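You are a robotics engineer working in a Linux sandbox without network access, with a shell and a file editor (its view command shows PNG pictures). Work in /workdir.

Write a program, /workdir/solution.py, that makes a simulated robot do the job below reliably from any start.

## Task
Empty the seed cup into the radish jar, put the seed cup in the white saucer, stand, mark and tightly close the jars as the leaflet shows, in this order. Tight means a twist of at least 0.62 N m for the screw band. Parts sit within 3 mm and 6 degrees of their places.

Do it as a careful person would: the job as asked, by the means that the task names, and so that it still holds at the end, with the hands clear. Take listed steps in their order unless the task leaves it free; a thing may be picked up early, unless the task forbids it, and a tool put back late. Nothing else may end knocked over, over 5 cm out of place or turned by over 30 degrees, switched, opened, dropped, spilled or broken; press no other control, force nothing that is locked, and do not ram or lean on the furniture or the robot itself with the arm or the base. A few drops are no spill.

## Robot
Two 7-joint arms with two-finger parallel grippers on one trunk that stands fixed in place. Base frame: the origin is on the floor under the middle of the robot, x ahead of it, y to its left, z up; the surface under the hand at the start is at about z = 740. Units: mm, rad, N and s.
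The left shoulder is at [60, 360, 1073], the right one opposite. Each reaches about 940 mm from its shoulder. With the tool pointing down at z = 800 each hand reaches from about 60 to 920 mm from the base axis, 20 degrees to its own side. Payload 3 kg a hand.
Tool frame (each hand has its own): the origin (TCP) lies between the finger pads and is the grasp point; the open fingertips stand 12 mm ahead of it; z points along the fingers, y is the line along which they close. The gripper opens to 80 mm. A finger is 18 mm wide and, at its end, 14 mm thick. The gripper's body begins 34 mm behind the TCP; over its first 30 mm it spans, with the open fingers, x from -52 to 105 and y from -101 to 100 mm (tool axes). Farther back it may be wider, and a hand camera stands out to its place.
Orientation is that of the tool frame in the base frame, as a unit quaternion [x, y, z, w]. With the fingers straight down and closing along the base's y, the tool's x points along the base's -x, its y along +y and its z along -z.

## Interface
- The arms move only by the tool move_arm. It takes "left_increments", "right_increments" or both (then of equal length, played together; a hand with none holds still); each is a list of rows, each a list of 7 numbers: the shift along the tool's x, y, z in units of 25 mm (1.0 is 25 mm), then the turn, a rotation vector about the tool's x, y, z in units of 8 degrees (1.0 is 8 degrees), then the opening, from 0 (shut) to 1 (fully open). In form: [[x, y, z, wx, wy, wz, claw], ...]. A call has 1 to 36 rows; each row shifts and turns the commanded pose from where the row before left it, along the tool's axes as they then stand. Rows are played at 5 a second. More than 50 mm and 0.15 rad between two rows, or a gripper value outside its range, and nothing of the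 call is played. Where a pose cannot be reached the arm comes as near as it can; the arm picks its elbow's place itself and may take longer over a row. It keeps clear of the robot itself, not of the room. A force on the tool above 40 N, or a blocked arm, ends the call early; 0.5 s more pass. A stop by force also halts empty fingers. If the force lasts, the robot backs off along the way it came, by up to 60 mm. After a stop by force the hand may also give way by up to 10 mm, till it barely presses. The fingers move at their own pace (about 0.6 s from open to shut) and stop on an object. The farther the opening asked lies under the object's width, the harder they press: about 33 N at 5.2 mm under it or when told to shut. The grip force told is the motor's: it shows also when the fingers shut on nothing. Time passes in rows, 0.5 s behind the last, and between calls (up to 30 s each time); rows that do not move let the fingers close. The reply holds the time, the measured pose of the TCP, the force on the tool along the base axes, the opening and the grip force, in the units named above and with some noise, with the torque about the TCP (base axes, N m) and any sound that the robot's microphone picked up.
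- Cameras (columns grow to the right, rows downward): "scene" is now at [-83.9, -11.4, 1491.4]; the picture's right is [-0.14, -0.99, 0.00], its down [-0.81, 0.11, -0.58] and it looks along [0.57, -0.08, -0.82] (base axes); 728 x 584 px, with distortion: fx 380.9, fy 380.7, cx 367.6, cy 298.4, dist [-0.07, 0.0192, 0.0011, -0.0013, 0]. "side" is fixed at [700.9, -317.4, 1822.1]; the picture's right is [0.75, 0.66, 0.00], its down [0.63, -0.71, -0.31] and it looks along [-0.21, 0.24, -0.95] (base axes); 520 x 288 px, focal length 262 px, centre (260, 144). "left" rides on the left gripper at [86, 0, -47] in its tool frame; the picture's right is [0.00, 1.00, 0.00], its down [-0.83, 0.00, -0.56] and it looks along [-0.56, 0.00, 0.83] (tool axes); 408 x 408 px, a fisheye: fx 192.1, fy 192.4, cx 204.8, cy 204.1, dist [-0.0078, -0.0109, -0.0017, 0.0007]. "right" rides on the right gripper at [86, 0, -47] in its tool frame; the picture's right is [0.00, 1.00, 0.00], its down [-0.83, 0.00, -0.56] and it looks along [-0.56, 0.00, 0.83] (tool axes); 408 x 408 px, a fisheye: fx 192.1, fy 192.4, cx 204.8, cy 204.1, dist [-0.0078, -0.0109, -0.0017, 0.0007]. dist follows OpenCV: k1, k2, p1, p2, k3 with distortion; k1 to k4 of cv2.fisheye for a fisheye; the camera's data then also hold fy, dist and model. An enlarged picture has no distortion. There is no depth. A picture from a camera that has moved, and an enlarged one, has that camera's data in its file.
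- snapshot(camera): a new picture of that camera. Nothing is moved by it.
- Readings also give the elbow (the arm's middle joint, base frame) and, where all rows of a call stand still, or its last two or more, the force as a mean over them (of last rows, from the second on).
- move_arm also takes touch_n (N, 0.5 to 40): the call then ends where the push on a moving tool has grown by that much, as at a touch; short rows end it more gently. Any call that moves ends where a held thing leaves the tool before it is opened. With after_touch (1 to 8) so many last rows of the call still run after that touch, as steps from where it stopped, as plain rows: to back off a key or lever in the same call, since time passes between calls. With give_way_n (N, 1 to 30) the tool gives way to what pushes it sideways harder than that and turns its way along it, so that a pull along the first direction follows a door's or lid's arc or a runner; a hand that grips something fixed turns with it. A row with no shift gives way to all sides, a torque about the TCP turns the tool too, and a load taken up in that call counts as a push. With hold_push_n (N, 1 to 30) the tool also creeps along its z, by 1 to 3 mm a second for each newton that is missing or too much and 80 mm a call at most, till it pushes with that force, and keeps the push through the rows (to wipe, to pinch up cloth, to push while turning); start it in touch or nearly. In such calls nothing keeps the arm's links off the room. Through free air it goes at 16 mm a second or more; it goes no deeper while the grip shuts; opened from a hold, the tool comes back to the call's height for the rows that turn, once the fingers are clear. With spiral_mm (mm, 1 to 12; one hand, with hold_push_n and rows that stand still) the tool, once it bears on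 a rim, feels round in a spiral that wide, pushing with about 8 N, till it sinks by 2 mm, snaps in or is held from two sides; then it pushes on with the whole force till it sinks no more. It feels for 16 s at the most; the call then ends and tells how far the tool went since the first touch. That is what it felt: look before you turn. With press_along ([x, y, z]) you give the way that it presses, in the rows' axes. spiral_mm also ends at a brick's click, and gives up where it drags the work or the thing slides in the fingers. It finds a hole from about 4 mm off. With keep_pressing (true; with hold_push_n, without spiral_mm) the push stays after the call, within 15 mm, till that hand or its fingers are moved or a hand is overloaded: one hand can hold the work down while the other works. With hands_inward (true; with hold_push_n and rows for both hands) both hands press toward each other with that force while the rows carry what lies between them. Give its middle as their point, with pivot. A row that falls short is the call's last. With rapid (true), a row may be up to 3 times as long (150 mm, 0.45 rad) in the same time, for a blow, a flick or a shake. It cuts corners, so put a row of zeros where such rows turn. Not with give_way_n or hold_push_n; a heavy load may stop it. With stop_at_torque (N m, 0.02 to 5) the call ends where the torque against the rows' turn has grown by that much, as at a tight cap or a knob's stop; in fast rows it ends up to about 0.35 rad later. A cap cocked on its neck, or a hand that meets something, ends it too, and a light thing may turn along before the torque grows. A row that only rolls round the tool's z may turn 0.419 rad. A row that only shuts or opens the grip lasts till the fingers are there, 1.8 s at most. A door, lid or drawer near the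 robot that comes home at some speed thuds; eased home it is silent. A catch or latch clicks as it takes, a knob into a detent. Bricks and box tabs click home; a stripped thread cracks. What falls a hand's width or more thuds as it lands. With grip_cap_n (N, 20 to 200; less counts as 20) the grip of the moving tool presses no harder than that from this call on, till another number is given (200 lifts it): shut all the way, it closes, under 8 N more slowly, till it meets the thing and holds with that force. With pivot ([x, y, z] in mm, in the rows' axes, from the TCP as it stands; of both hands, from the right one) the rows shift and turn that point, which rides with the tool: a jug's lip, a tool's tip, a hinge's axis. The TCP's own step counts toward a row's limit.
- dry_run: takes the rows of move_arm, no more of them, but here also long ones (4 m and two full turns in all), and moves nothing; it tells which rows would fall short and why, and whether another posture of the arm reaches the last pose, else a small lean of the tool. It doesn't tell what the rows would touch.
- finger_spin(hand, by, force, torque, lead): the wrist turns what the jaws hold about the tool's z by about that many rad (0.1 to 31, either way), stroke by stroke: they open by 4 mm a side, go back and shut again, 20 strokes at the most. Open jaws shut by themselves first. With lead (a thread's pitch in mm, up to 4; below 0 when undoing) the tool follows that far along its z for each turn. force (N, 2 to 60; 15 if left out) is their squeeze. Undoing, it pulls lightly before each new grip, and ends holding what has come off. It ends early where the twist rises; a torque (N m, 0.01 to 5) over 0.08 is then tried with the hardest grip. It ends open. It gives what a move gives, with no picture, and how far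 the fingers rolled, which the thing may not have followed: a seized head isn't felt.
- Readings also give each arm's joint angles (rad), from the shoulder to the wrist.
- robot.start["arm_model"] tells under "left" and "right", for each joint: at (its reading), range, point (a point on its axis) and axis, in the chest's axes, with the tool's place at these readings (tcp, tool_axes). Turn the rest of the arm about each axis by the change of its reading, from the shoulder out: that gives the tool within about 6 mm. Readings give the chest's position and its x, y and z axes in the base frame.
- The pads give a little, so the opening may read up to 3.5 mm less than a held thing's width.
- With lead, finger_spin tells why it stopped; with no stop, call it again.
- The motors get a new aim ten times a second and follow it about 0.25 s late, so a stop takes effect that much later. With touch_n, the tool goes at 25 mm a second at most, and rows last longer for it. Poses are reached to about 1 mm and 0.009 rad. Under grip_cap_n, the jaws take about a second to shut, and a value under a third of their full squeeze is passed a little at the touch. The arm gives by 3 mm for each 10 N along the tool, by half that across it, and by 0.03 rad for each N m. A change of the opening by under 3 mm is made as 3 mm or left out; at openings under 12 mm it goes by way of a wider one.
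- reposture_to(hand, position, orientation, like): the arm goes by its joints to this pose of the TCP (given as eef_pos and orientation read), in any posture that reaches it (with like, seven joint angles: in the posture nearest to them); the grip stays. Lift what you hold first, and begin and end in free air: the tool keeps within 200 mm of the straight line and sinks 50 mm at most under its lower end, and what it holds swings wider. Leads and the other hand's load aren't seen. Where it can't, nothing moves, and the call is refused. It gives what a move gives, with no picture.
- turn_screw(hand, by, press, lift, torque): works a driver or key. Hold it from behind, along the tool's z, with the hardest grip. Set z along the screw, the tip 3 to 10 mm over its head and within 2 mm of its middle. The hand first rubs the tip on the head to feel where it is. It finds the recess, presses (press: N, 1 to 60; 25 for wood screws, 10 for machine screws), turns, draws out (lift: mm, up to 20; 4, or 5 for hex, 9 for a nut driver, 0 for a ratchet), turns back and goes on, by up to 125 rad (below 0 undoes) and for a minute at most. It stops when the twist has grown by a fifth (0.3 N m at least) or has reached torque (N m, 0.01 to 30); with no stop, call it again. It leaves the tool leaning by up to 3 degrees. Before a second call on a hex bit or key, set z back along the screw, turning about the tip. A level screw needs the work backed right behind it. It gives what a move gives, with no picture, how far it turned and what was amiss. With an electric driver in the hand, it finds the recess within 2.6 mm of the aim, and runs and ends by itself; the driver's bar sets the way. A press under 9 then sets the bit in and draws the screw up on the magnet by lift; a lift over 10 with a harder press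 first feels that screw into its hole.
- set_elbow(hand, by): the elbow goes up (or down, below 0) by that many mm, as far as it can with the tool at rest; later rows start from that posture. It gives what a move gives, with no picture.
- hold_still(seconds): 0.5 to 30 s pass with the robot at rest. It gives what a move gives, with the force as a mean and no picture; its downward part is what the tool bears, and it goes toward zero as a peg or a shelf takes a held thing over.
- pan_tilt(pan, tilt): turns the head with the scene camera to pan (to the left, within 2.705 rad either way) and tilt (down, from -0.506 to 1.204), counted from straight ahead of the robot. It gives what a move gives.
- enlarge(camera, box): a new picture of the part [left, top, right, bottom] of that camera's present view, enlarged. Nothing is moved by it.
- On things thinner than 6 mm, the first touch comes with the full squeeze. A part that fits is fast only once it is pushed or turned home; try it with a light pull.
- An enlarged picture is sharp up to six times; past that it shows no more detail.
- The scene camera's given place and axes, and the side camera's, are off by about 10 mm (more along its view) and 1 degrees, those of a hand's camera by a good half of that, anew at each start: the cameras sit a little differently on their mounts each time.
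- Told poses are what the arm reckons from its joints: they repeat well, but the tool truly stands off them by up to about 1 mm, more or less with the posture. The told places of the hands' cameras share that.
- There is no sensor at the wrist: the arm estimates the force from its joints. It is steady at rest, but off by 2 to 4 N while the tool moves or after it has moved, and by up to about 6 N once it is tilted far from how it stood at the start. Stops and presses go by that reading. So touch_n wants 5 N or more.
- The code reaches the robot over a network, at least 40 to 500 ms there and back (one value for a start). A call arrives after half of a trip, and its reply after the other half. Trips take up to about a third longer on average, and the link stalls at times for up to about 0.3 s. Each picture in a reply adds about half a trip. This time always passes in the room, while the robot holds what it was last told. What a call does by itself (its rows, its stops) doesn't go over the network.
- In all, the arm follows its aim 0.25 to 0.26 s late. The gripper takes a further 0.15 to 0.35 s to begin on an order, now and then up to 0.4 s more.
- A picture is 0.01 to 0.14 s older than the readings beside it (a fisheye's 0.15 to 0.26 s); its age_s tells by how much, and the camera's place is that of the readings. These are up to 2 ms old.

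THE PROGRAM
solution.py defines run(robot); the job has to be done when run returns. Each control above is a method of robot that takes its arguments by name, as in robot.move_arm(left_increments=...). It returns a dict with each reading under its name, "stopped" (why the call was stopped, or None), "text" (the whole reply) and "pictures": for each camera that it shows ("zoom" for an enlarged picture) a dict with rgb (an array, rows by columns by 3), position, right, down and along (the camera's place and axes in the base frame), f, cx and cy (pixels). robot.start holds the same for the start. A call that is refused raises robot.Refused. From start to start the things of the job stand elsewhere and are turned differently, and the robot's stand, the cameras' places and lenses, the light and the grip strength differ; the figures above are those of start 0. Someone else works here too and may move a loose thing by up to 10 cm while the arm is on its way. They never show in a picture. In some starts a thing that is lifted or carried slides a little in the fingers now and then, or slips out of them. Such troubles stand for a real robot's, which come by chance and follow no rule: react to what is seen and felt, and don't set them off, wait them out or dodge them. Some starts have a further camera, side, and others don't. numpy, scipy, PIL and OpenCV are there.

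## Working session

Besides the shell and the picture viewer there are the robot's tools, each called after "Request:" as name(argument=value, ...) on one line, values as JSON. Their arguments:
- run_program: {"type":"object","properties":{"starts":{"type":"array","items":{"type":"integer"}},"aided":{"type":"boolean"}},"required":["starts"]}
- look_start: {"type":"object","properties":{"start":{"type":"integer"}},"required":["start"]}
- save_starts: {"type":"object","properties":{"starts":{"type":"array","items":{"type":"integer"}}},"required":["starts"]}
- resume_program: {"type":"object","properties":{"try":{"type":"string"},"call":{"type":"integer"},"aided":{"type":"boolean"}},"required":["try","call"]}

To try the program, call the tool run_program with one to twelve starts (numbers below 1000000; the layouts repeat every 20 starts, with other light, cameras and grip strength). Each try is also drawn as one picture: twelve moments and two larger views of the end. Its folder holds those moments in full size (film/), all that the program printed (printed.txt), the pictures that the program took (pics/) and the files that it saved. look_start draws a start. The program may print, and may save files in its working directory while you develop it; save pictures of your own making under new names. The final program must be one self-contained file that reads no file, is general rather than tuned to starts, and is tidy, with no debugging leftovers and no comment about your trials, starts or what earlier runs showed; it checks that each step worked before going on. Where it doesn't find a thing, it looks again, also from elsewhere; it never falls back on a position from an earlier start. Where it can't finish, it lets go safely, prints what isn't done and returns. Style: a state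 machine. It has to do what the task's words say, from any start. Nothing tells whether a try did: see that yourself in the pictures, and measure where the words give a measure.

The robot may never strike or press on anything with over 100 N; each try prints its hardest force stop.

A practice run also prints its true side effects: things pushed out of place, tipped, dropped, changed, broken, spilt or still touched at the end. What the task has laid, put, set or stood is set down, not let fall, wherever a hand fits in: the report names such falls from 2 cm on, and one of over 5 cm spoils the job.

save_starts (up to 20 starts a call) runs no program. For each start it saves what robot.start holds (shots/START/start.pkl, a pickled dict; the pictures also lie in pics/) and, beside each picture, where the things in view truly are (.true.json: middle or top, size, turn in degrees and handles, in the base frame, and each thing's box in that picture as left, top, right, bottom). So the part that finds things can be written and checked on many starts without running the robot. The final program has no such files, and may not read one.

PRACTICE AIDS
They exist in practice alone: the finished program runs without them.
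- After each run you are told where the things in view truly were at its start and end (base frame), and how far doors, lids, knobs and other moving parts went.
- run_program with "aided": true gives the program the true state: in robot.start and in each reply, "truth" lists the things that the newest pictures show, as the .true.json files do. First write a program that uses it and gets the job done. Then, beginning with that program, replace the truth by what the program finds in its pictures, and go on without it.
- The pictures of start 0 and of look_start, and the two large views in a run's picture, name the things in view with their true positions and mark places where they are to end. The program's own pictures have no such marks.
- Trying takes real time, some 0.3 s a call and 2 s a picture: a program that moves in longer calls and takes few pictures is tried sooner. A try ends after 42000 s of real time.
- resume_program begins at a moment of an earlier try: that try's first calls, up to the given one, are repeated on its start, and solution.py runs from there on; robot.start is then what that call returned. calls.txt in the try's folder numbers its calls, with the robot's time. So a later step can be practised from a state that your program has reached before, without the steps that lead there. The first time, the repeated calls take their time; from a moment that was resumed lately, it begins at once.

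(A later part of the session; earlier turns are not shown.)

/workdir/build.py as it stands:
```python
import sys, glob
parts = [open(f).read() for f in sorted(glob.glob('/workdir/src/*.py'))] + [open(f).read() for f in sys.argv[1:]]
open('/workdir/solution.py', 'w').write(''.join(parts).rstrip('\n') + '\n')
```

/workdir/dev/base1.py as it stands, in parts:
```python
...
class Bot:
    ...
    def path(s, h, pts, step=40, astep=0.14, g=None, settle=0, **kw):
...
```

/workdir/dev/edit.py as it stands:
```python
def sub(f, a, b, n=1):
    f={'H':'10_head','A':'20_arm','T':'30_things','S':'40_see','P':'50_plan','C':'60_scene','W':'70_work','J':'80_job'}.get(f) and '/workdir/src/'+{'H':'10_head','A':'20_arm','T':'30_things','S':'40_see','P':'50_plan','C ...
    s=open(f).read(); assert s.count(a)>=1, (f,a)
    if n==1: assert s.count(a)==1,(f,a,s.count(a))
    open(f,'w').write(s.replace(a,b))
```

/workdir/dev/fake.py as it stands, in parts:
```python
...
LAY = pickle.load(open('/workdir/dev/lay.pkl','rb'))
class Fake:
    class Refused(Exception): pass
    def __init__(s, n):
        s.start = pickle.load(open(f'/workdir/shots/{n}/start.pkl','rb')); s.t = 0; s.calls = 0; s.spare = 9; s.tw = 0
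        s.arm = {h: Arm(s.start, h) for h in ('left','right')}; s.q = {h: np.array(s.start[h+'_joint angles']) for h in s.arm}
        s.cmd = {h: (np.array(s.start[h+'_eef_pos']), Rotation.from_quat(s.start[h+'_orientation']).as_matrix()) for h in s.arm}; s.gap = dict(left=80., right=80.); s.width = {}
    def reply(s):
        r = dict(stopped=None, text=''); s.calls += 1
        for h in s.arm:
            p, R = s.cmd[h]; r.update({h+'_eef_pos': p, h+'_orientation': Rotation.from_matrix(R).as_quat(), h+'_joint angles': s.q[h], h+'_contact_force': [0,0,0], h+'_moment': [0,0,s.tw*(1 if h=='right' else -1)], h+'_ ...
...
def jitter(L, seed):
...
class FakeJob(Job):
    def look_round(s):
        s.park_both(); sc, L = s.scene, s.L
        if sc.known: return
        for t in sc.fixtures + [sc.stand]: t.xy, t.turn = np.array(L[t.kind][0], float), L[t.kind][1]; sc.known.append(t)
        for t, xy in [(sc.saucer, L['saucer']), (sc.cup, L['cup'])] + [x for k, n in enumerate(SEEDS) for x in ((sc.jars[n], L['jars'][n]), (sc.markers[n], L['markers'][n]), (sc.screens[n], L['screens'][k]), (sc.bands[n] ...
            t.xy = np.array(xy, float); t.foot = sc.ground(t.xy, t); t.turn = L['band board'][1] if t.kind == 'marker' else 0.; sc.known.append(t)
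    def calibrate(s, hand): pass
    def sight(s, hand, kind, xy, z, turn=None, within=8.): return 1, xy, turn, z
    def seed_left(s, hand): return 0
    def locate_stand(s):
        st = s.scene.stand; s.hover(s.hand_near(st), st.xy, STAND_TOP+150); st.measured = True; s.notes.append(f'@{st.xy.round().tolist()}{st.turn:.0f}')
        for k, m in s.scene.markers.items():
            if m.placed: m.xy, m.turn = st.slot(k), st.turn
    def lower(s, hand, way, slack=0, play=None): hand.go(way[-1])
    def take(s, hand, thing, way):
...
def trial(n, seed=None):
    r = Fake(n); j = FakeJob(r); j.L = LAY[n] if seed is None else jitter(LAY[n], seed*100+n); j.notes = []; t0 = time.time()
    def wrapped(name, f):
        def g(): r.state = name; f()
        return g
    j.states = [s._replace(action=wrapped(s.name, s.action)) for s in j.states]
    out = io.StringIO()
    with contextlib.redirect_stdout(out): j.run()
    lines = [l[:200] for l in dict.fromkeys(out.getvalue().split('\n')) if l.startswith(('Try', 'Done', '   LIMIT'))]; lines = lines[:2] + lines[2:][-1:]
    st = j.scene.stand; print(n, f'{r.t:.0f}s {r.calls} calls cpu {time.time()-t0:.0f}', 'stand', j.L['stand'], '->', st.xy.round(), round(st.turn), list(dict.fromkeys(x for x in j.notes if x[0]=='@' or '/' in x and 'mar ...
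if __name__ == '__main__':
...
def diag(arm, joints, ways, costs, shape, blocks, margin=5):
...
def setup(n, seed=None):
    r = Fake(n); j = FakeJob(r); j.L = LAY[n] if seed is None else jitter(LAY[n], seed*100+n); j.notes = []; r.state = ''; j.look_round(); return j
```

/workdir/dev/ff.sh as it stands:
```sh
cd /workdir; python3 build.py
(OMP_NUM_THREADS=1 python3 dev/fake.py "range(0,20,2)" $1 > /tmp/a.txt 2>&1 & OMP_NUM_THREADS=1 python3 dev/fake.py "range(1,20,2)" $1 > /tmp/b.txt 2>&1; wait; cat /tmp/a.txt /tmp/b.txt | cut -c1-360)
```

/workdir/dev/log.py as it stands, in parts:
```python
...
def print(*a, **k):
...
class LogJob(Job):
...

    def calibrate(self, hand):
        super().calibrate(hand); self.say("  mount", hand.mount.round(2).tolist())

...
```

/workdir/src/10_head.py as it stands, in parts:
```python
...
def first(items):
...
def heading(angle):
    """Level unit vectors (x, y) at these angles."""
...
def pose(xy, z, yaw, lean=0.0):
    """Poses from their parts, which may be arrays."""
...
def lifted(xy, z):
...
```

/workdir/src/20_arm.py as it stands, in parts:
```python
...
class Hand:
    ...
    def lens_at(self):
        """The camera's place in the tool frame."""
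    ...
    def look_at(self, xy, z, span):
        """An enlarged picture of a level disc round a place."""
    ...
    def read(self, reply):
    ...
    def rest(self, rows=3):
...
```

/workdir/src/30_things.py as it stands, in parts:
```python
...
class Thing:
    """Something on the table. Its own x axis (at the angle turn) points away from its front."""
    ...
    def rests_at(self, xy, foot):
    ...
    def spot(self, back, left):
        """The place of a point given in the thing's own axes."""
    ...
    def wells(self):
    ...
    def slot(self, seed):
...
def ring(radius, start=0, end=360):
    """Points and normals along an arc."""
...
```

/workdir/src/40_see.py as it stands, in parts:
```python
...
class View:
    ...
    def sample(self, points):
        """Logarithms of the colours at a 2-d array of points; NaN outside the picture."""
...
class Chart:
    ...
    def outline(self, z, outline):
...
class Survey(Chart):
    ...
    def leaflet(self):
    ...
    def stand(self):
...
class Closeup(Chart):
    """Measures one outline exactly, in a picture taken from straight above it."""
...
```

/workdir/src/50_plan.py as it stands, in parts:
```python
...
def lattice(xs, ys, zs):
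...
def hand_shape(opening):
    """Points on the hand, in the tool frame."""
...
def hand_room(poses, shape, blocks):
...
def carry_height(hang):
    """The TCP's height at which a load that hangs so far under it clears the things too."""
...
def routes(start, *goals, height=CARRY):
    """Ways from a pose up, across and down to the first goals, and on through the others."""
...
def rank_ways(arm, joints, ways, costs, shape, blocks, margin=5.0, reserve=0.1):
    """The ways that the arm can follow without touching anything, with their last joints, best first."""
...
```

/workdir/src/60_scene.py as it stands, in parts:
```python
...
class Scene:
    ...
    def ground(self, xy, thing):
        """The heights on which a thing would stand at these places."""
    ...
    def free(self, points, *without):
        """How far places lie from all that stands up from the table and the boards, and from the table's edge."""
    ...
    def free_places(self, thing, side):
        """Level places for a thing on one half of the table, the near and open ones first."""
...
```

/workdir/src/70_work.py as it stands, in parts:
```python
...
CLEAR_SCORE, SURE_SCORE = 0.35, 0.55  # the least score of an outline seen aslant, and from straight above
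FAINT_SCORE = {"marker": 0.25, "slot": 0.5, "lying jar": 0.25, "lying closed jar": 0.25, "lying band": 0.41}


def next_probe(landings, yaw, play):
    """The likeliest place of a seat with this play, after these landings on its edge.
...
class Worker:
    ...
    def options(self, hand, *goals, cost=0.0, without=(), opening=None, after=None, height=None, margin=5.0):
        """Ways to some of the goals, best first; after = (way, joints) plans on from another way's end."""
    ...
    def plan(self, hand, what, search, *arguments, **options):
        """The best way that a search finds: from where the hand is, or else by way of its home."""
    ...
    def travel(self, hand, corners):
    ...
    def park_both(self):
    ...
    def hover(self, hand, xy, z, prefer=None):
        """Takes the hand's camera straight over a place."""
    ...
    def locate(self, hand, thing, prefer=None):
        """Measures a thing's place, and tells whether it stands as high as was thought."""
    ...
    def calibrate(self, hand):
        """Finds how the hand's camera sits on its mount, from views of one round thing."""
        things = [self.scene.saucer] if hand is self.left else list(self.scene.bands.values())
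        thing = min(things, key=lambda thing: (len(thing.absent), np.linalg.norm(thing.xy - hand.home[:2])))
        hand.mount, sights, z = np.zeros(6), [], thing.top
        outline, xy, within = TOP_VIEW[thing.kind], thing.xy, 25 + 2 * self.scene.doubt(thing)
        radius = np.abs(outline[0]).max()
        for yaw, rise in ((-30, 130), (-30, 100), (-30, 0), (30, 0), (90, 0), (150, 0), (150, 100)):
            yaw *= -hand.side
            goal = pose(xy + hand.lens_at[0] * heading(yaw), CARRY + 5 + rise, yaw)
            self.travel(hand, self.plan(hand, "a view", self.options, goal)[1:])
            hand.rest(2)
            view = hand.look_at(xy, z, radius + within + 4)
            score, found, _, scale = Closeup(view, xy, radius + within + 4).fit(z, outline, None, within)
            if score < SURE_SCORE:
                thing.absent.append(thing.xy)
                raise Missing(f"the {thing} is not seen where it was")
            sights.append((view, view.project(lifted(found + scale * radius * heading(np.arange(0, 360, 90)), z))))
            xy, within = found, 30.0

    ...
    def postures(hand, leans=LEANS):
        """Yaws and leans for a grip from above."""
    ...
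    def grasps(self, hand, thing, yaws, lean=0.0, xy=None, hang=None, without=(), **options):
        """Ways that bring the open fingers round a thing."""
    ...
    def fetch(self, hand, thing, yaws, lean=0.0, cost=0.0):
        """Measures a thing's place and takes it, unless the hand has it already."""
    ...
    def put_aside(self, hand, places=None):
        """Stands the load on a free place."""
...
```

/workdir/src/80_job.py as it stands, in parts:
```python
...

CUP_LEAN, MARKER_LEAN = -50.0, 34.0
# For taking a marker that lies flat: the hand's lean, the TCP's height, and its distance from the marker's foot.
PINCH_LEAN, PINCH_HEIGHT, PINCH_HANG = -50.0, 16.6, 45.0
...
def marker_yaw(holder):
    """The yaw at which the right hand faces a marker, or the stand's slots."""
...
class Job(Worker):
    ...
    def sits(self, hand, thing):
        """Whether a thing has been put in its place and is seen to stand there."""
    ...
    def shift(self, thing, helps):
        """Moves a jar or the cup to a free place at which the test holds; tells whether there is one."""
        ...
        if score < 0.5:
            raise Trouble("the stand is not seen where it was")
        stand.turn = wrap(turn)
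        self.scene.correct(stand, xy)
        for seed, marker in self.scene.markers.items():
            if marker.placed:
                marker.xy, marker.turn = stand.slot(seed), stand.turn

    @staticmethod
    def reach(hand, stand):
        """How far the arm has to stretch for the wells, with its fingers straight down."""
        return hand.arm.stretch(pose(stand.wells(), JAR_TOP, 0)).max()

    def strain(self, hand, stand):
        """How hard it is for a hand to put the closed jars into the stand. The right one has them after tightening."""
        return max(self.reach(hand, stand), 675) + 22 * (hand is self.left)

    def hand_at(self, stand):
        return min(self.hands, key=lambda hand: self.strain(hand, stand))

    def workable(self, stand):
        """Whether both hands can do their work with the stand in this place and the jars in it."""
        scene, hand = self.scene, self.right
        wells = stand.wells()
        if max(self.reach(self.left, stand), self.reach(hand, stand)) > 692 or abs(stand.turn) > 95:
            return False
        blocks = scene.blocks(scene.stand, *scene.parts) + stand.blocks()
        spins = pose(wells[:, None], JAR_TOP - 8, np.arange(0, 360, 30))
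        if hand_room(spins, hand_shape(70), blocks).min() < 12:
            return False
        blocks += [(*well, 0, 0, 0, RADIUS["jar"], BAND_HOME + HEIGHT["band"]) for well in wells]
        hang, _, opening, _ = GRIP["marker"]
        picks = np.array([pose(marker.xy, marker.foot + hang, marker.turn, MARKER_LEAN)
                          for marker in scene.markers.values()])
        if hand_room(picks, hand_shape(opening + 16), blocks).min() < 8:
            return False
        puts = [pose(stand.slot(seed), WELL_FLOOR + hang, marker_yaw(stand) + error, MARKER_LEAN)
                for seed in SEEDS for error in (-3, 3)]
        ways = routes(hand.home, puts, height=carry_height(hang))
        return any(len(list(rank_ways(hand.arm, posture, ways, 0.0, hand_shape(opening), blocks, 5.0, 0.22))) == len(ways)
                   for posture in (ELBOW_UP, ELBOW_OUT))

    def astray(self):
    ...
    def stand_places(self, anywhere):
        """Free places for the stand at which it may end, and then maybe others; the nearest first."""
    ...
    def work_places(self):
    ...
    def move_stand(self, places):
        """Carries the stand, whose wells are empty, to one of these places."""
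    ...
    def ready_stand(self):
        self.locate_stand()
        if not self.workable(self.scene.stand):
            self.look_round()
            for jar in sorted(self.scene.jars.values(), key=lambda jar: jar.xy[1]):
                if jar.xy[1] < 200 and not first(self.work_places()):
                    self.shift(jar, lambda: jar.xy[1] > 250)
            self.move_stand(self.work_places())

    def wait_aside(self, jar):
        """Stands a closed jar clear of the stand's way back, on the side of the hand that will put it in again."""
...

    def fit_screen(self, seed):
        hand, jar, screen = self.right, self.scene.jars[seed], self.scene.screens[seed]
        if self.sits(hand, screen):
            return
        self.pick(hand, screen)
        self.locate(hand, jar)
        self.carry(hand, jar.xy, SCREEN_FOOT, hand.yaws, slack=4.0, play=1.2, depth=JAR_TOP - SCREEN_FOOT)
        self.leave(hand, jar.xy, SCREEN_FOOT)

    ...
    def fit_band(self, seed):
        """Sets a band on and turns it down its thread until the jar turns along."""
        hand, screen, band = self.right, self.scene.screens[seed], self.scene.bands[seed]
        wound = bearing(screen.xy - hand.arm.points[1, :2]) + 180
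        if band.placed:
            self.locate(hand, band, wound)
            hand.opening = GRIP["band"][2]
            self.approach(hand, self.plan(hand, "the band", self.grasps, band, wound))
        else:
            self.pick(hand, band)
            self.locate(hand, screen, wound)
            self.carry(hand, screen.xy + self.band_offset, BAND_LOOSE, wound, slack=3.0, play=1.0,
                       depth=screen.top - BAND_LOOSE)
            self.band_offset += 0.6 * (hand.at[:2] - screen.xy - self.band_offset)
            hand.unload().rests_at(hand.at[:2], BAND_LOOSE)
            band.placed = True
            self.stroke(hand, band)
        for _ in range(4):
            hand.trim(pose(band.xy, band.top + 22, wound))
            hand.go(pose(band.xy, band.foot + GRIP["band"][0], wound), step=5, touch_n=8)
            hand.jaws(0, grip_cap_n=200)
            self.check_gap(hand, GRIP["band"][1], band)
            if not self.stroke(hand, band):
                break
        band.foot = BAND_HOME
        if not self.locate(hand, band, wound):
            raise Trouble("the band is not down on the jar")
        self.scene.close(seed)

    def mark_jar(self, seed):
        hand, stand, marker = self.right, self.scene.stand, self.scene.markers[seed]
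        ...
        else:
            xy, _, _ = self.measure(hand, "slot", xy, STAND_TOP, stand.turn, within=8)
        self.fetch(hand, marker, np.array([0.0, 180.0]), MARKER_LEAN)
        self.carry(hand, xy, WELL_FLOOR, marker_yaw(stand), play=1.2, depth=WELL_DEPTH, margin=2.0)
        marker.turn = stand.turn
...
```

```bash
cd /workdir && cat > /tmp/ed.py <<'EOF'
from edit import sub
sub('W', '''"lying closed jar": 0.25, "lying band": 0.41}
''', '''"lying closed jar": 0.25, "lying band": 0.41}
# The views that set up a hand's camera: how far the hand has turned, and how much higher than usual it is.
ORBIT = ((0, 130), (0, 100), (0, 0), (60, 0), (120, 0), (180, 0), (180, 100))
''')
sub('W', '''    def calibrate(self, hand):
        """Finds how''', '''    @staticmethod
    def orbit(hand, xy, yaw):
        """The poses for views round a place, which begin at this yaw."""
        steps = [(yaw - hand.side * turn, CARRY + 5 + rise) for turn, rise in ORBIT]
        return [pose(xy + hand.lens_at[0] * heading(yaw), z, yaw) for yaw, z in steps]

    def calibrate(self, hand):
        """Finds how''')
sub('W', '''        radius = np.abs(outline[0]).max()
        for yaw, rise in ((-30, 130), (-30, 100), (-30, 0), (30, 0), (90, 0), (150, 0), (150, 100)):
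            yaw *= -hand.side
            goal = pose(xy + hand.lens_at[0] * heading(yaw), CARRY + 5 + rise, yaw)
            self.travel(hand, self.plan(hand, "a view", self.options, goal)[1:])
''', '''        radius, turns = np.abs(outline[0]).max(), np.arange(-30, 61, 15.0)
        yaw = self.plan(hand, "the views", self.options, *self.orbit(hand, xy, -hand.side * turns), cost=turns / 60)[3, 3]
        for step in range(len(ORBIT)):
            self.travel(hand, self.plan(hand, "a view", self.options, self.orbit(hand, xy, yaw)[step])[1:])
''')
# marker picks
sub('J', '''CUP_LEAN, MARKER_LEAN = -50.0, 34.0
''', '''CUP_LEAN = -50.0
MARKER_LEANS = np.array([34.0, 31.5, 29.0])  # at less, the hand's body would touch the jar behind a slot
''')
sub('J', '''        picks = np.array([pose(marker.xy, marker.foot + hang, marker.turn, MARKER_LEAN)
                          for marker in scene.markers.values()])
        if hand_room(picks, hand_shape(opening + 16), blocks).min() < 8:
            return False
        puts = [pose(stand.slot(seed), WELL_FLOOR + hang, marker_yaw(stand) + error, MARKER_LEAN)
                for seed in SEEDS for error in (-3, 3)]
        ways = routes(hand.home, puts, height=carry_height(hang))
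        return any(len(list(rank_ways(hand.arm, posture, ways, 0.0, hand_shape(opening), blocks, 5.0, 0.22))) == len(ways)
                   for posture in (ELBOW_UP, ELBOW_OUT))
''', '''        picks = np.array([pose(marker.xy, marker.foot + hang, marker.turn, MARKER_LEANS[0])
                          for marker in scene.markers.values()])
        puts = [pose(stand.slot(seed), WELL_FLOOR + hang, marker_yaw(stand) + error, MARKER_LEANS[0])
                for seed in SEEDS for error in (-3, 3)]

        def reached(goals, reserve):
            ways = routes(hand.home, goals, height=carry_height(hang))
            return any(len(list(rank_ways(hand.arm, posture, ways, 0.0, hand_shape(opening), blocks, 5.0, reserve)))
                       == len(ways) for posture in (ELBOW_UP, ELBOW_OUT))

        return hand_room(picks, hand_shape(opening + 16), blocks).min() > 8 and reached(puts, 0.22) and reached(picks, 0.1)
''')
sub('J', '''        self.fetch(hand, marker, np.array([0.0, 180.0]), MARKER_LEAN)
''', '''        leans = MARKER_LEANS.repeat(2)
        self.fetch(hand, marker, np.tile([0.0, 180.0], 3), leans, cost=-leans)
''')
# things that have slipped into place
sub('J', '''    def fit_screen(self, seed):
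        hand, jar, screen = self.right, self.scene.jars[seed], self.scene.screens[seed]
        if self.sits(hand, screen):
''', '''    def notice(self, hand, part, xy, foot):
        """Looks whether a screen or a band has slipped onto a jar, and then takes that one for the jar's own."""
        top = foot + HEIGHT[part.kind]
        self.hover(hand, xy, top)
        view = hand.look_at(xy, top, 45)
        score, xy, _, _ = Closeup(view, xy, 45).fit(top, TOP_VIEW[part.kind], None, 12)
        rim, beside = (np.nanmedian(view.sample(lifted(xy + ring(radius)[0], top)[None])) for radius in (21, 32))
        if score > SURE_SCORE and (part.kind == "band" or rim > beside + 0.2):  # a jar's bare mouth is not white
            part.rests_at(xy, foot)
            part.placed = True

    def fit_screen(self, seed):
        hand, jar, screen = self.right, self.scene.jars[seed], self.scene.screens[seed]
        self.notice(hand, screen, jar.xy, SCREEN_FOOT)
        if self.sits(hand, screen):
''')
sub('J', '''        if band.placed:
            self.locate(hand, band, wound)
            hand.opening''', '''        if not band.placed:
            self.notice(hand, band, screen.xy, BAND_LOOSE)
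        if band.placed:
            self.locate(hand, band, wound)
        if band.placed and band.foot < BAND_LOOSE + 4:
            hand.opening''')
sub('dev/fake.py', '''    def calibrate(s, hand): pass
''', '''    def calibrate(s, hand):
        things = [s.scene.saucer] if hand is s.left else list(s.scene.bands.values())
        thing = min(things, key=lambda thing: np.linalg.norm(thing.xy - hand.home[:2])); turns = np.arange(-30, 61, 15.0)
        yaw = s.plan(hand, "the views", s.options, *s.orbit(hand, thing.xy + s.rng.normal(0, 8, 2), -hand.side * turns), cost=turns / 60)[3, 3]
        if abs(yaw) != 30 or yaw * hand.side < 0: s.notes.append(f'@cal{hand.name}{yaw:.0f}')
        for step in range(len(ORBIT)): s.travel(hand, s.plan(hand, "a view", s.options, s.orbit(hand, thing.xy, yaw)[step])[1:])
    def notice(s, hand, part, xy, foot): s.hover(hand, xy, foot + HEIGHT[part.kind])
''')
sub('dev/fake.py', '''t.turn = L['band board'][1] if t.kind == 'marker' else 0.; sc.known.append(t)
''', '''t.turn = L['band board'][1] if t.kind == 'marker' else 0.; sc.known.append(t)
        if NOISE:
            for t in sc.fixtures: t.xy = t.xy + s.rng.normal(0, 8 if t is sc.leaflet else 4, 2); t.turn = t.turn + s.rng.normal(0, 1.5)
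            for t in sc.markers.values(): t.turn = sc.boards[1].turn
''')
sub('dev/fake.py', '''    def sight(s, hand, kind, xy, z, turn=None, within=8.): return 1, xy, turn, z
''', '''    def sight(s, hand, kind, xy, z, turn=None, within=8.):
        if kind == 'marker':
            if not any(np.linalg.norm(m.xy - xy) < 10 for m in s.scene.markers.values() if m is not hand.held): return 0, xy, turn, z
            if NOISE and xy[1] < -150: turn = s.L['band board'][1] + s.rng.normal(0, 1.5)
        return 1, xy + NOISE * s.rng.normal(0, 0.4, 2), turn, z
''')
sub('dev/fake.py', '''        st = s.scene.stand; s.hover(''', '''        st = s.scene.stand; st.xy = st.xy + NOISE * s.rng.normal(0, 0.8, 2); st.turn += NOISE * s.rng.normal(0, 0.4); s.hover(''')
sub('dev/fake.py', '''class Fake:
''', '''import os; NOISE = int(os.environ.get('NOISE', 0)) > 0; SEED = int(os.environ.get('NOISE', 0))
class Fake:
''')
sub('dev/fake.py', '''    r = Fake(n); j = FakeJob(r); j.L = LAY[n] if seed is None else jitter(LAY[n], seed*100+n); j.notes = []; t0''', '''    r = Fake(n if not SEED else 200 + n + 20 * (SEED % 2)); j = FakeJob(r); j.rng = np.random.default_rng(SEED*100+n); j.L = LAY[n] if seed is None else jitter(LAY[n], seed*100+n); j.notes = []; t0''')
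sub('dev/fake.py', '''j.notes = []; r.state = ''; j.look''', '''j.notes = []; r.state = ''; j.rng = np.random.default_rng(0); j.look''')
sub('dev/fake.py', """if x[0]=='@' or '/' in x and 'marker' not in x and""", """if x[0]=='@' or '/' in x and not x.endswith('/34') and""")
sub('dev/fake.py', """x.startswith('left')))[1:]""", """x.startswith('left')))""")
EOF
PYTHONPATH=/workdir/dev python3 /tmp/ed.py && grep -n "MARKER_LEAN\b" src/*.py; nproc; time bash dev/ff.sh
```

```text
2
0 955s 556 calls cpu 12 stand ([697.0, -4.0], 8.0) -> [676.   6.] 8 ['@[697.0, -4.0]8', '@[676.0, 6.0]8'] Done.
2 986s 574 calls cpu 14 stand ([617.0, 8.0], 1.0) -> [628.   8.] 1 ['@[617.0, 8.0]1', '@[628.0, 8.0]1'] Done.
4 1108s 635 calls cpu 20 stand ([620.0, 46.0], -117.0) -> [630.  46.] -117 ['@[620.0, 46.0]-117', '@[625.0, 45.0]0', '@[630.0, 46.0]-117'] Done.
6 955s 557 calls cpu 12 stand ([683.0, -16.0], -3.0) -> [683.  -6.] -3 ['@[683.0, -16.0]-3', '@[683.0, -6.0]-3'] Done.
8 1244s 709 calls cpu 32 stand ([794.0, 59.0], 96.0) -> [752.  59.] 121 ['@[794.0, 59.0]96', '@[685.0, 30.0]15', 'left radish closed jar:-75', 'left mung closed jar:-105', 'left lentil closed jar:-150', '@[752.0, 59.0]121', 'left radish closed jar:-135', 'left mung closed jar:-135', 'left lentil closed jar:-135/-20'] Done.
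10 1015s 575 calls cpu 18 stand ([709.0, -9.0], 26.0) -> [678.  -9.] 1 ['@[709.0, -9.0]26', '@[678.0, -9.0]1'] Done.
12 955s 557 calls cpu 12 stand ([614.0, 45.0], 5.0) -> [614.  56.] 5 ['@[614.0, 45.0]5', '@[614.0, 56.0]5'] Done.
14 974s 571 calls cpu 23 stand ([613.0, 60.0], 82.0) -> [613.  60.] 82 ['@[613.0, 60.0]82'] Done.
16 1133s 649 calls cpu 22 stand ([705.0, 46.0], 176.0) -> [694.  46.] -159 ['@[705.0, 46.0]176', '@[670.0, 45.0]45', '@[694.0, 46.0]-159'] Done.
18 143s 65 calls cpu 3 stand ([728.0, 39.0], -1.0) -> [728.  39.] -1 [] Trying to set up the right camera: the right hand has no free way to the views
1 976s 569 calls cpu 16 stand ([615.0, -37.0], 104.0) -> [604. -37.] 79 ['@[615.0, -37.0]104', '@[604.0, -37.0]79'] Done.
3 1079s 623 calls cpu 26 stand ([572.0, 3.0], -90.0) -> [572.   3.] -90 ['@[572.0, 3.0]-90', '@[595.0, 0.0]45'] Done.
5 1072s 620 calls cpu 33 stand ([556.0, -97.0], -90.0) -> [566. -97.] -90 ['@[556.0, -97.0]-90', '@[640.0, -45.0]0', '@[566.0, -97.0]-90'] Done.
7 1085s 621 calls cpu 16 stand ([601.0, -6.0], 141.0) -> [601.  -6.] 141 ['@[601.0, -6.0]141', '@[595.0, 0.0]90'] Done.
9 1074s 621 calls cpu 18 stand ([676.0, 48.0], -175.0) -> [676.  48.] -162 ['@[676.0, 48.0]-175', '@[670.0, 45.0]45', '@[676.0, 48.0]-162'] Done.
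11 942s 555 calls cpu 12 stand ([643.0, -5.0], -16.0) -> [643.   6.] -4 ['@[643.0, -5.0]-16', '@[643.0, 6.0]-4'] Done.
13 1102s 625 calls cpu 21 stand ([776.0, 0.0], -117.0) -> [734.   0.] -142 ['@[776.0, 0.0]-117', '@[685.0, 0.0]0', '@[734.0, 0.0]-142'] Done.
15 949s 558 calls cpu 18 stand ([552.0, -12.0], 88.0) -> [552. -12.] 88 ['@[552.0, -12.0]88'] Done.
17 956s 557 calls cpu 12 stand ([712.0, 35.0], -4.0) -> [680.  14.] 8 ['@[712.0, 35.0]-4', '@[680.0, 14.0]8'] Done.
19 1123s 639 calls cpu 41 stand ([598.0, -81.0], -113.0) -> [598. -81.] -113 ['@[598.0, -81.0]-113', '@[640.0, -45.0]0'] Done.
real	3m34.234s
user	6m0.600s
sys	0m2.807s
```

```bash
cd /workdir && cat > /tmp/t.py <<'EOF'
import sys; sys.path.insert(0,'/workdir/dev'); sys.path.insert(0,'/workdir')
from fake import *
import solution as S
j=setup(18); sc=j.scene; h=j.right
S.rank_ways=diag
turns=np.arange(-30,91,15.)
for t in [*sc.bands.values(), sc.screens['lentil']]:
    print(t.xy)
    first(j.options(h,*j.orbit(h,t.xy,turns)))
EOF
python3 /tmp/t.py
```

```text
[ 764. -168.]
yaw       150  165  180  195  210  225  240  255  270
stretch   726  738  745  748  746  738  726  710  691
clear      60   60   60   60   60   60   60   60   60
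spare     -60  -39 -157 -159  -37  -37 -157  -42  -69
which       4    4    4    4    4    4    4    7    7
miss       10  128  135  138  135  126   10    0    0
jump       29   36   35   32   36   35   30   24   16
arm        60   60   60   60   60   60   60   60   60

[ 736. -246.]
yaw       150  165  180  195  210  225  240  255  270
stretch   688  699  704  705  701  691  678  661  641
clear      60   60   60   60   60   60   60   60   60
spare      38   27   20   19   24   -4  -31  -58  -84
which       4    4    4    4    7    7    7    7    7
miss        0    0    0    0    0    0    0    0    0
jump       15   19   21   22   20   17   14   14   14
arm        60   60   60   60   60   60   60   60   60

[ 766. -347.]
yaw       150  165  180  195  210  225  240  255  270
stretch   714  722  725  723  716  704  688  669  649
clear      60   60   60   60   60   60   60   60   60
spare       2  -28  -29  -24   -1  -20  -47  -74 -100
which       4    4    4    4    4    7    7    7    7
miss        1    3    8    4    1    0    0    0    0
jump       30   52   27   48   32   22   16   14   14
arm        60   60   60   60   60   60   60   60   60

[ 634. -349.]
yaw       150  165  180  195  210  225  240  255  270
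stretch   588  595  598  596  589  578  562  544  524
clear      60   60   60   60   60   60   60   60   60
spare      65   62   48   19  -10  -38  -65  -91 -117
which       4    4    7    7    7    7    7    7    7
miss        0    0    0    0    0    0    0    0    0
jump       15   16   16   15   15   15   15   15   15
arm        60   60   60   60   60   60   60   60   60
```

```bash
cd /workdir && cat > /tmp/ed.py <<'EOF'
from edit import sub
sub('W', '''# The views that set up a hand's camera: how far the hand has turned, and how much higher than usual it is.
ORBIT = ((0, 130), (0, 100), (0, 0), (60, 0), (120, 0), (180, 0), (180, 100))
''', '''# The views that set up a hand's camera: how far the hand is turned inward, and how much higher than usual it is.
ORBIT = ((-30, 130), (-30, 100), (-30, 0), (30, 0), (90, 0), (150, 0), (150, 100))
''')
sub('W', '''    @staticmethod
    def orbit(hand, xy, yaw):
        """The poses for views round a place, which begin at this yaw."""
        steps = [(yaw - hand.side * turn, CARRY + 5 + rise) for turn, rise in ORBIT]
        return [pose(xy + hand.lens_at[0] * heading(yaw), z, yaw) for yaw, z in steps]
''', '''    def orbit(self, hand, xy, turn, rise):
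        """Takes the hand's camera over a place, turned and raised as nearly as the arm's reach allows."""
        aside, drop, _ = lattice(np.arange(-60, 61, 30), [0, rise / 2, rise], [0]).T
        yaws = -hand.side * (turn + aside)
        goals = pose(xy + hand.lens_at[0] * heading(yaws), CARRY + 5 + rise - drop, yaws)
        self.travel(hand, self.plan(hand, "a view", self.options, goals, cost=abs(aside) / 15 + drop / 15)[1:])
        hand.rest(2)
''')
sub('W', '''        radius, turns = np.abs(outline[0]).max(), np.arange(-30, 61, 15.0)
        yaw = self.plan(hand, "the views", self.options, *self.orbit(hand, xy, -hand.side * turns), cost=turns / 60)[3, 3]
        for step in range(len(ORBIT)):
            self.travel(hand, self.plan(hand, "a view", self.options, self.orbit(hand, xy, yaw)[step])[1:])
            hand.rest(2)
''', '''        radius = np.abs(outline[0]).max()
        for turn, rise in ORBIT:
            self.orbit(hand, xy, turn, rise)
''')
s=open('/workdir/dev/fake.py').read()
a=s.index("        thing = min(things, key=lambda thing: np.linalg.norm(thing.xy - hand.home[:2])); turns"); b=s.index("    def notice(")
s=s[:a]+'''        thing = min(things, key=lambda thing: np.linalg.norm(thing.xy - hand.home[:2])); got = []
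        for turn, rise in ORBIT: s.orbit(hand, thing.xy, turn, rise); got.append((round(-hand.side * hand.goal[3]), round(hand.goal[2] - CARRY - 5)))
        if tuple(got) != ORBIT: s.notes.append(f'@cal {hand.name} {got}')
'''+s[b:]
open('/workdir/dev/fake.py','w').write(s)
EOF
PYTHONPATH=/workdir/dev python3 /tmp/ed.py && python3 build.py && cat > /tmp/t.py <<'EOF'
import sys; sys.path.insert(0,'/workdir/dev'); sys.path.insert(0,'/workdir')
from fake import *
for n in range(20):
    j=setup(n); j.calibrate(j.left); j.calibrate(j.right); print(n,j.notes)
for xy in ((787,367),(760,460),(780,250),(450,250),(430,480)):
    j=setup(18); j.scene.saucer.xy=np.array(xy,float); j.calibrate(j.left); print(xy,j.notes)
EOF
python3 /tmp/t.py
```

```text
0 []
1 []
2 []
3 []
4 []
5 []
6 []
7 []
8 []
9 []
10 []
11 []
12 []
13 ['@cal right [(-60, 130), (-30, 100), (-30, 0), (30, 0), (90, 0), (150, 0), (150, 100)]']
14 []
15 []
16 []
17 []
18 ['@cal right [(-60, 130), (-60, 100), (-30, 0), (30, 0), (90, 0), (150, 0), (150, 100)]']
19 []
(787, 367) ['@cal left [(-90, 130), (-90, 100), (-60, 0), (60, 0), (90, 0), (150, 0), (150, 100)]']
(760, 460) ['@cal left [(-90, 130), (-60, 100), (-30, 0), (30, 0), (90, 0), (150, 0), (150, 100)]']
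(780, 250) ['@cal left [(-90, 130), (-60, 100), (-60, 0), (60, 0), (90, 0), (150, 0), (150, 100)]']
(450, 250) []
(430, 480) ['@cal left [(-30, 130), (-30, 100), (-30, 0), (30, 0), (90, 0), (120, 0), (150, 100)]']
```

```bash
cd /workdir && cat > dev/many.sh <<'EOF'
cd /workdir; python3 build.py; cp solution.py /tmp/solution_snapshot.py
for k in $1; do
(NOISE=$k OMP_NUM_THREADS=1 python3 dev/fake.py "range(0,20,2)" $2 > /tmp/a$k.txt 2>&1 & NOISE=$k OMP_NUM_THREADS=1 python3 dev/fake.py "range(1,20,2)" $2 > /tmp/b$k.txt 2>&1; wait; echo "noise $k: $(cat /tmp/a$k.txt /tmp/b$k.txt | grep -c 'Done\.')"; cat /tmp/a$k.txt /tmp/b$k.txt | grep -e Trying -e LIMIT -e Error -e 'marker:' | cut -c1-420)
done
EOF
bash dev/many.sh "1 2"
```

```text
noise 1: 18
8 1316s 751 calls cpu 36 stand ([794.0, 59.0], 96.0) -> [688.  35.] 15 ['@[793.0, 60.0]96', '@[685.0, 29.0]15', 'left radish closed jar:-75', 'left mung closed jar:-105', 'left lentil closed jar:-150', '@[686.0, 30.0]14', '@[686.0, 32.0]15', '@[686.0, 33.0]15', '@[687.0, 34.0]15', '@[689.0, 35.0]15', '@[688.0, 35.0]15', 'left radish closed jar:-60', 'left mung closed jar:-75', 'lentil closed jar:210/-20'] Trying to p
12 972s 571 calls cpu 12 stand ([614.0, 45.0], 5.0) -> [613.  56.] 5 ['@[613.0, 45.0]5', '@[613.0, 56.0]5']    LIMIT mark the mung jar right [ 500. -400. 1120.   60.    0.] [0.58 0.9  0.39 0.73 2.13 1.63 1.36] 14.0 Done.
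18 239s 112 calls cpu 89 stand ([728.0, 39.0], -1.0) -> [728.  39.] 0 ['@cal right [(-60, 130), (-60, 100), (-30, 0), (30, 0), (90, 0), (150, 0), (150, 100)]', '@[727.0, 39.0]-0', '@[728.0, 39.0]0', '@[729.0, 40.0]1', '@[728.0, 40.0]1', '@[729.0, 42.0]0', '@[730.0, 40.0]1', '@[730.0, 40.0]0'] Trying to bring the stand within reach: there is no way to move the stand
3 1097s 638 calls cpu 30 stand ([572.0, 3.0], -90.0) -> [573.   3.] -90 ['@[572.0, 3.0]-90', '@[579.0, 0.0]60', '@[580.0, -0.0]60', '@[573.0, 3.0]-90']    LIMIT mark the radish jar right [528.  81. 948.  60.  -0.] [1.76 1.28 2.48 0.69 1.03 0.63 1.57] 17.0 Done.
13 1134s 654 calls cpu 24 stand ([776.0, 0.0], -117.0) -> [742.  10.] -141 ['@cal right [(-60, 130), (-30, 100), (-30, 0), (30, 0), (90, 0), (150, 0), (150, 100)]', '@[773.0, -1.0]-117', '@[685.0, 0.0]0', 'mung marker:-1/32', '@[686.0, -1.0]-0', '@[742.0, 10.0]-141'] Done.
noise 2: 20
12 968s 570 calls cpu 13 stand ([614.0, 45.0], 5.0) -> [613.  55.] 5 ['@[614.0, 44.0]5', '@[613.0, 55.0]5']    LIMIT mark the mung jar right [ 500. -400. 1120.   60.   -0.] [1.17 0.92 1.47 0.77 2.16 1.62 1.35] 19.0 Done.
3 1103s 640 calls cpu 30 stand ([572.0, 3.0], -90.0) -> [582.   3.] -90 ['@[571.0, 3.0]-91', '@[581.0, -15.0]45', '@[582.0, 3.0]-90']    LIMIT mark the radish jar right [550.  76. 948.  45.  -0.] [1.36 1.12 2.05 0.73 0.86 0.6  1.82] 37.0 Done.
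```

```bash
cd /workdir && grep "^8 " /tmp/a1.txt | cut -c400-900; cat > /tmp/t.py <<'EOF'
import os; os.environ['NOISE']='1'
import sys; sys.path.insert(0,'/workdir/dev'); sys.path.insert(0,'/workdir')
from fake import *
import solution as S
n=18
r = Fake(200+n+20); j = FakeJob(r); j.rng = np.random.default_rng(100+n); j.L = LAY[n]; j.notes=[]; r.state=''
for s in j.states[:5]: s.action()
j.locate_stand(); sc=j.scene
print('leaflet',sc.leaflet.xy,sc.leaflet.turn,'board',sc.boards[1].xy,sc.boards[1].turn, 'jar', [(k.xy) for k in sc.jars.values()])
print(j.workable(sc.stand))
t=time.time(); P=list(islice(j.work_places(),14)); print([(p.xy.round().tolist(),round(p.turn)) for p in P], time.time()-t)
j.park_both()
st=sc.stand
old=S.rank_ways; S.rank_ways=diag
for hand,left in product(j.hands,(43,-43)):
    print(hand.name,left); first(j.grasps(hand, st, st.turn + np.arange(-360, 361, 180), xy=st.spot(14, left)))
EOF
python3 /tmp/t.py
```

```text
210/-20'] Trying to put the stand back: the stand's first place is not free
leaflet [939.87047232  39.507271  ] 4.228110130424047 board [ 737.00675469 -263.54003812] -0.3491825448187422 jar [array([602.98778119, 128.43618467]), array([834.2481841 , 377.62529575]), array([814.49546098, 256.97987937])]
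False
[] 4.593130588531494
left 43
yaw      -360 -180   -0  180  360
stretch   656  656  656  656  656
clear      17   45   17   45   17
spare    -209   63   64 -146 -454
which       7    4    4    7    7
miss        0    0    0    0    0
jump        9    4    4    9   16
arm        60   60   60   60   60

left -43
yaw      -360 -180   -0  180  360
stretch   691  691  691  691  691
clear      45   45   45   45   45
spare    -199   34   35 -156 -465
which       7    4    4    7    7
miss        0    0    0    0    0
jump        9    6    6   10   16
arm        60   60   60   60   60

right 43
yaw      -360 -180   -0  180  360
stretch   731  731  731  731  731
clear      17   45   17   45   17
spare    -477 -164  -31  -31 -203
which       7    7    4    4    7
miss       47   47   47   47   45
jump       33   32   32   32   32
arm        60   60   60   60   60

right -43
yaw      -360 -180   -0  180  360
stretch   687  687  687  687  687
clear      45   45   45   45   45
spare    -462 -153   39   39 -202
which       7    7    4    4    7
miss        0    0    0    0    0
jump       16    9    6    6    9
arm        60   60   60   60   60
```

```bash
cd /workdir && cat > /tmp/t.py <<'EOF'
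import os; os.environ['NOISE']='1'
import sys; sys.path.insert(0,'/workdir/dev'); sys.path.insert(0,'/workdir')
from fake import *
import solution as S
n=18
r = Fake(200+n+20); j = FakeJob(r); j.rng = np.random.default_rng(100+n); j.L = LAY[n]; j.notes=[]; r.state=''
for s in j.states[:5]: s.action()
j.locate_stand(); sc=j.scene; hand=j.right
hang, _, opening, _ = GRIP["marker"]
for xy in ((686,39),(670,60),(620,60)):
  stand=Thing('stand',xy,0)
  blocks = sc.blocks(sc.stand, *sc.parts) + stand.blocks()+[(*well, 0, 0, 0, RADIUS["jar"], BAND_HOME + HEIGHT["band"]) for well in stand.wells()]
  picks = np.array([pose(m.xy, m.foot + hang, m.turn, l) for m in sc.markers.values() for l in (34,29)])
  print(xy, hand_room(picks, hand_shape(opening + 16), blocks))
  ways = routes(hand.home, picks, height=carry_height(hang))
  diag(hand.arm, ELBOW_OUT, ways, 0, hand_shape(opening), blocks)
print([(m.xy,m.foot) for m in sc.markers.values()], sc.boards[1].blocks()[-1])
EOF
python3 /tmp/t.py
```

```text
(686, 39) [9.0563965 9.423889  9.0563965 9.423889  9.0563965 9.423889 ]
yaw        -0   -0   -0   -0   -0   -0
stretch   619  626  639  646  624  631
clear       9    9    9    9    9    9
spare      64   63   56   57   61   61
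which       2    2    2    2    2    2
miss        0    0    0    0    0    0
jump       12   11   11   10   11   10
arm        60   60   21   22   60   60

(670, 60) [9.0563965 9.423889  9.0563965 9.423889  9.0563965 9.423889 ]
yaw        -0   -0   -0   -0   -0   -0
stretch   619  626  639  646  624  631
clear       9    9    9    9    9    9
spare      64   63   56   57   61   61
which       2    2    2    2    2    2
miss        0    0    0    0    0    0
jump       12   11   11   10   11   10
arm        60   60   32   39   60   60

(620, 60) [9.0563965 9.423889  9.0563965 9.423889  9.0563965 9.423889 ]
yaw        -0   -0   -0   -0   -0   -0
stretch   619  626  639  646  624  631
clear       9    9    9    9    9    9
spare      64   63   56   57   61   61
which       2    2    2    2    2    2
miss        0    0    0    0    0    0
jump       12   11   11   10   11   10
arm        60   60   32   52   60   60

[(array([ 845., -345.]), np.float64(746.0)), (array([ 845., -185.]), np.float64(746.0)), (array([ 845., -265.]), np.float64(746.0))] (np.float64(837.0048976220435), np.float64(-264.1494728598576), -0.3491825448187422, 11, 110, 0, 768.0)
```

```bash
cd /workdir && cat > /tmp/t.py <<'EOF'
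import os; os.environ['NOISE']='1'
import sys; sys.path.insert(0,'/workdir/dev'); sys.path.insert(0,'/workdir')
from fake import *
import solution as S
n=18
r = Fake(200+n+20); j = FakeJob(r); j.rng = np.random.default_rng(100+n); j.L = LAY[n]; j.notes=[]; r.state=''
for s in j.states[:5]: s.action()
j.locate_stand(); sc=j.scene; hand=j.right
jar=sc.jars['radish']
print(j.shift(jar, lambda: jar.xy[1] > 250), jar.xy, j.notes)
print(len(list(j.stand_places(True))), [(p.xy.round().tolist(),round(p.turn)) for p in islice(j.work_places(),14)])
print('grasp', first(j.grasps(j.left, jar, *j.postures(j.left))) is not None)
print(sc.free_places(jar,1)[:40].tolist())
EOF
python3 /tmp/t.py
```

```text
False [602.98778119 128.43618467] ['cup:105/-50', '@cal right [(-60, 130), (-60, 100), (-30, 0), (30, 0), (90, 0), (150, 0), (150, 100)]', '@[727.0, 39.0]-0']
204 []
grasp True
[[620.0, 160.0], [620.0, 140.0], [620.0, 120.0], [620.0, 100.0], [620.0, 80.0], [620.0, 60.0], [620.0, 40.0], [620.0, 20.0], [620.0, 0.0], [620.0, -20.0], [620.0, -40.0]]
```

```bash
cd /workdir && cat > /tmp/t.py <<'EOF'
import os; os.environ['NOISE']='1'
import sys; sys.path.insert(0,'/workdir/dev'); sys.path.insert(0,'/workdir')
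from fake import *
import solution as S
n=8
r = Fake(200+n+20); j = FakeJob(r); j.rng = np.random.default_rng(100+n); j.L = LAY[n]; j.notes=[]; r.state=''
sc=j.scene
def show(): print([(p.xy.round().tolist(),round(p.turn)) for p in j.stand_places(False)][:12], [k.xy.round().tolist() for k in sc.jars.values()])
while j.due()[0].name!='put the stand back':
    s=j.due()[0]; s.action(); j.passed.add(s)
print(j.L); print([(t.kind,t.xy.round(),round(t.turn,1)) for t in sc.fixtures]); show()
for jar in sc.jars.values():
    if jar.foot==WELL_FLOOR: j.wait_aside(jar); show()
j.locate_stand(); show()
print([(t.kind,t.xy.round(),t.foot) for t in sc.known])
EOF
python3 /tmp/t.py
```

```text
The radish jar's band took 0.88 N m.
The mung jar's band took 0.88 N m.
The lentil jar's band took 0.88 N m.
{'stand': ([794.0, 59.0], 96.0), 'band board': (array([ 741.54781046, -287.54715367]), -6.0), 'jar board': (array([752., 343.]), np.float64(1.0)), 'leaflet': (array([956.,  43.]), np.float64(-3.0)), 'saucer': [665.0, 380.0], 'cup': [590.0, 159.0], 'jars': {'radish': [820.0, 350.0], 'mung': [775.0, 451.0], 'lentil': [600.0, 65.0]}, 'markers': {'radish': [834.0, -377.0], 'mung': [849.0, -218.0], 'lentil': [841.0, -298.0]}, 'screens': [[631.0, -204.0], [642.0, -278.0], [634.0, -366.0]], 'bands': [[767.0, -199.0], [737.0, -287.0], [728.0, -375.0]]}
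[('jar board', array([764., 343.]), np.float64(4.0)), ('band board', array([ 737., -285.]), -4.4), ('leaflet', array([941.,  41.]), np.float64(-2.0))]
[([783.0, 60.0], 96), ([793.0, 60.0], 83), ([783.0, 49.0], 96), ([783.0, 70.0], 96), ([772.0, 60.0], 96), ([793.0, 70.0], 83), ([783.0, 60.0], 83), ([783.0, 60.0], 108), ([772.0, 49.0], 96), ([783.0, 39.0], 96), ([772.0, 70.0], 96), ([783.0, 81.0], 96)] [[676.0, 116.0], [699.0, 33.0], [721.0, -51.0]]
[([783.0, 60.0], 96), ([793.0, 60.0], 83), ([783.0, 49.0], 96), ([783.0, 70.0], 96), ([772.0, 60.0], 96), ([793.0, 70.0], 83), ([783.0, 60.0], 83), ([783.0, 60.0], 108), ([772.0, 49.0], 96), ([783.0, 39.0], 96), ([772.0, 70.0], 96), ([783.0, 81.0], 96)] [[740.0, 259.0], [699.0, 33.0], [721.0, -51.0]]
[([783.0, 60.0], 96), ([793.0, 60.0], 83), ([783.0, 49.0], 96), ([783.0, 70.0], 96), ([772.0, 60.0], 96), ([793.0, 70.0], 83), ([783.0, 60.0], 83), ([783.0, 60.0], 108), ([772.0, 49.0], 96), ([783.0, 39.0], 96), ([772.0, 70.0], 96), ([783.0, 81.0], 96)] [[740.0, 259.0], [780.0, 360.0], [721.0, -51.0]]
[] [[740.0, 259.0], [780.0, 360.0], [780.0, 101.0]]
[] [[740.0, 259.0], [780.0, 360.0], [780.0, 101.0]]
[('jar board', array([764., 343.]), 740.0), ('band board', array([ 737., -285.]), 740.0), ('leaflet', array([941.,  41.]), 740.0), ('stand', array([686.,  30.]), 740.0), ('saucer', array([665., 380.]), np.float64(746.0)), ('cup', array([665., 380.]), np.float64(750.0)), ('closed jar', array([740., 259.]), np.float64(746.0)), ('marker', array([624., 103.]), 752.0), ('closed jar', array([780., 360.]), np.float64(746.0)), ('marker', array([646.,  19.]), 752.0), ('closed jar', array([780., 101.]), np.float64(740.0)), ('marker', array([667., -64.]), 752.0)]
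```

```bash
cd /workdir && cat > /tmp/ed.py <<'EOF'
from edit import sub
sub('C', '''        spots = spots[self.free(spots, thing) > RADIUS.get(thing.kind, 36) + 20]
        tall = [other.xy for other in (self.cup, *self.jars.values(), *self.markers.values()) if other is not thing]
        openness = 2 * np.minimum(np.linalg.norm(spots[:, None] - tall, axis=2).min(1), 170)
        return spots[np.argsort(np.linalg.norm(spots - thing.xy, axis=1) - openness - np.minimum(side * spots[:, 1], 200))]
''', '''        margin = self.free(spots, thing) - RADIUS.get(thing.kind, 36)
        tall = [other.xy for other in (self.cup, *self.jars.values(), *self.markers.values()) if other is not thing]
        openness = 2 * np.minimum(cdist(spots, tall).min(1), 170) + 50 * np.minimum(margin, 20)
        order = np.argsort(np.linalg.norm(spots - thing.xy, axis=1) - openness - np.minimum(side * spots[:, 1], 200))
        return spots[order][margin[order] > 10]
''')
sub('W', '''    def put_aside(self, hand, places=None):
        """Stands the load on a free place."""
        thing = hand.held
        for xy in places or self.scene.free_places(thing, hand.side):
            foot = self.scene.ground(xy, thing)
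            if first(''', '''    def put_aside(self, hand, clear_of=()):
        """Stands the load on a free place, which may have to be well clear of some things."""
        thing = hand.held
        for xy in self.scene.free_places(thing, hand.side):
            foot, distances = self.scene.ground(xy, thing), [np.linalg.norm(xy - other.xy) for other in clear_of]
            if min(distances, default=np.inf) > 190 and first(''')
sub('J', '''        self.put_aside(hand, [xy for xy in self.scene.free_places(jar, hand.side)
                              if min(np.linalg.norm(xy - stand.xy) for stand in (self.scene.stand, end)) > 195])
''', '''        self.put_aside(hand, clear_of=(self.scene.stand, end))
''')
EOF
PYTHONPATH=/workdir/dev python3 /tmp/ed.py && sed -i 's/LIMIT -e Error/Error/' dev/many.sh && bash dev/many.sh "1 3"
```

```text
noise 1: 20
13 1134s 654 calls cpu 22 stand ([776.0, 0.0], -117.0) -> [742.  10.] -141 ['@cal right [(-60, 130), (-30, 100), (-30, 0), (30, 0), (90, 0), (150, 0), (150, 100)]', '@[773.0, -1.0]-117', '@[685.0, 0.0]0', 'mung marker:-1/32', '@[686.0, -1.0]-0', '@[742.0, 10.0]-141'] Done.
noise 3: 20
```

```bash
cd /workdir && bash dev/many.sh "4" 1; bash dev/many.sh "5"
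```

```text
noise 4: 19
10 346s 175 calls cpu 54 stand ([709.0, -9.0], 26.0) -> [715. -12.] 27 ['@[709.0, -9.0]27', '@[710.0, -11.0]27', '@[710.0, -11.0]26', '@[711.0, -9.0]27', '@[712.0, -11.0]27', '@[713.0, -12.0]26', '@[714.0, -12.0]26', '@[715.0, -12.0]27'] Trying to bring the stand within reach: there is no way to move the stand
noise 5: 20
13 1190s 686 calls cpu 30 stand ([776.0, 0.0], -117.0) -> [737.  -3.] -142 ['@cal right [(-60, 130), (-30, 100), (-30, 0), (30, 0), (90, 0), (150, 0), (150, 100)]', '@[778.0, -2.0]-117', '@[683.0, 0.0]0', 'mung marker:1/32', '@[684.0, 0.0]-0', '@[737.0, -3.0]-142'] Done.
```

```bash
cd /workdir && cat > /tmp/ed.py <<'EOF'
from edit import sub
sub('J', '''                    self.shift(jar, lambda: jar.xy[1] > 250)
            self.move_stand(self.work_places())
''', '''                    self.shift(jar, lambda: jar.xy[1] > 250)
            with suppress(NoWay):  # with no better place to be had, the work is tried where the stand is
                self.move_stand(self.work_places())
''')
EOF
PYTHONPATH=/workdir/dev python3 /tmp/ed.py && python3 build.py && NOISE=4 python3 dev/fake.py "[10]" 1 | cut -c1-600; awk 'length>125' solution.py; cp -r src bak/src_v12
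```

```text
10 1075s 618 calls cpu 27 stand ([709.0, -9.0], 26.0) -> [709.  -9.] 27 ['@[709.0, -9.0]27', 'lentil jar:-135/20'] Done.
```

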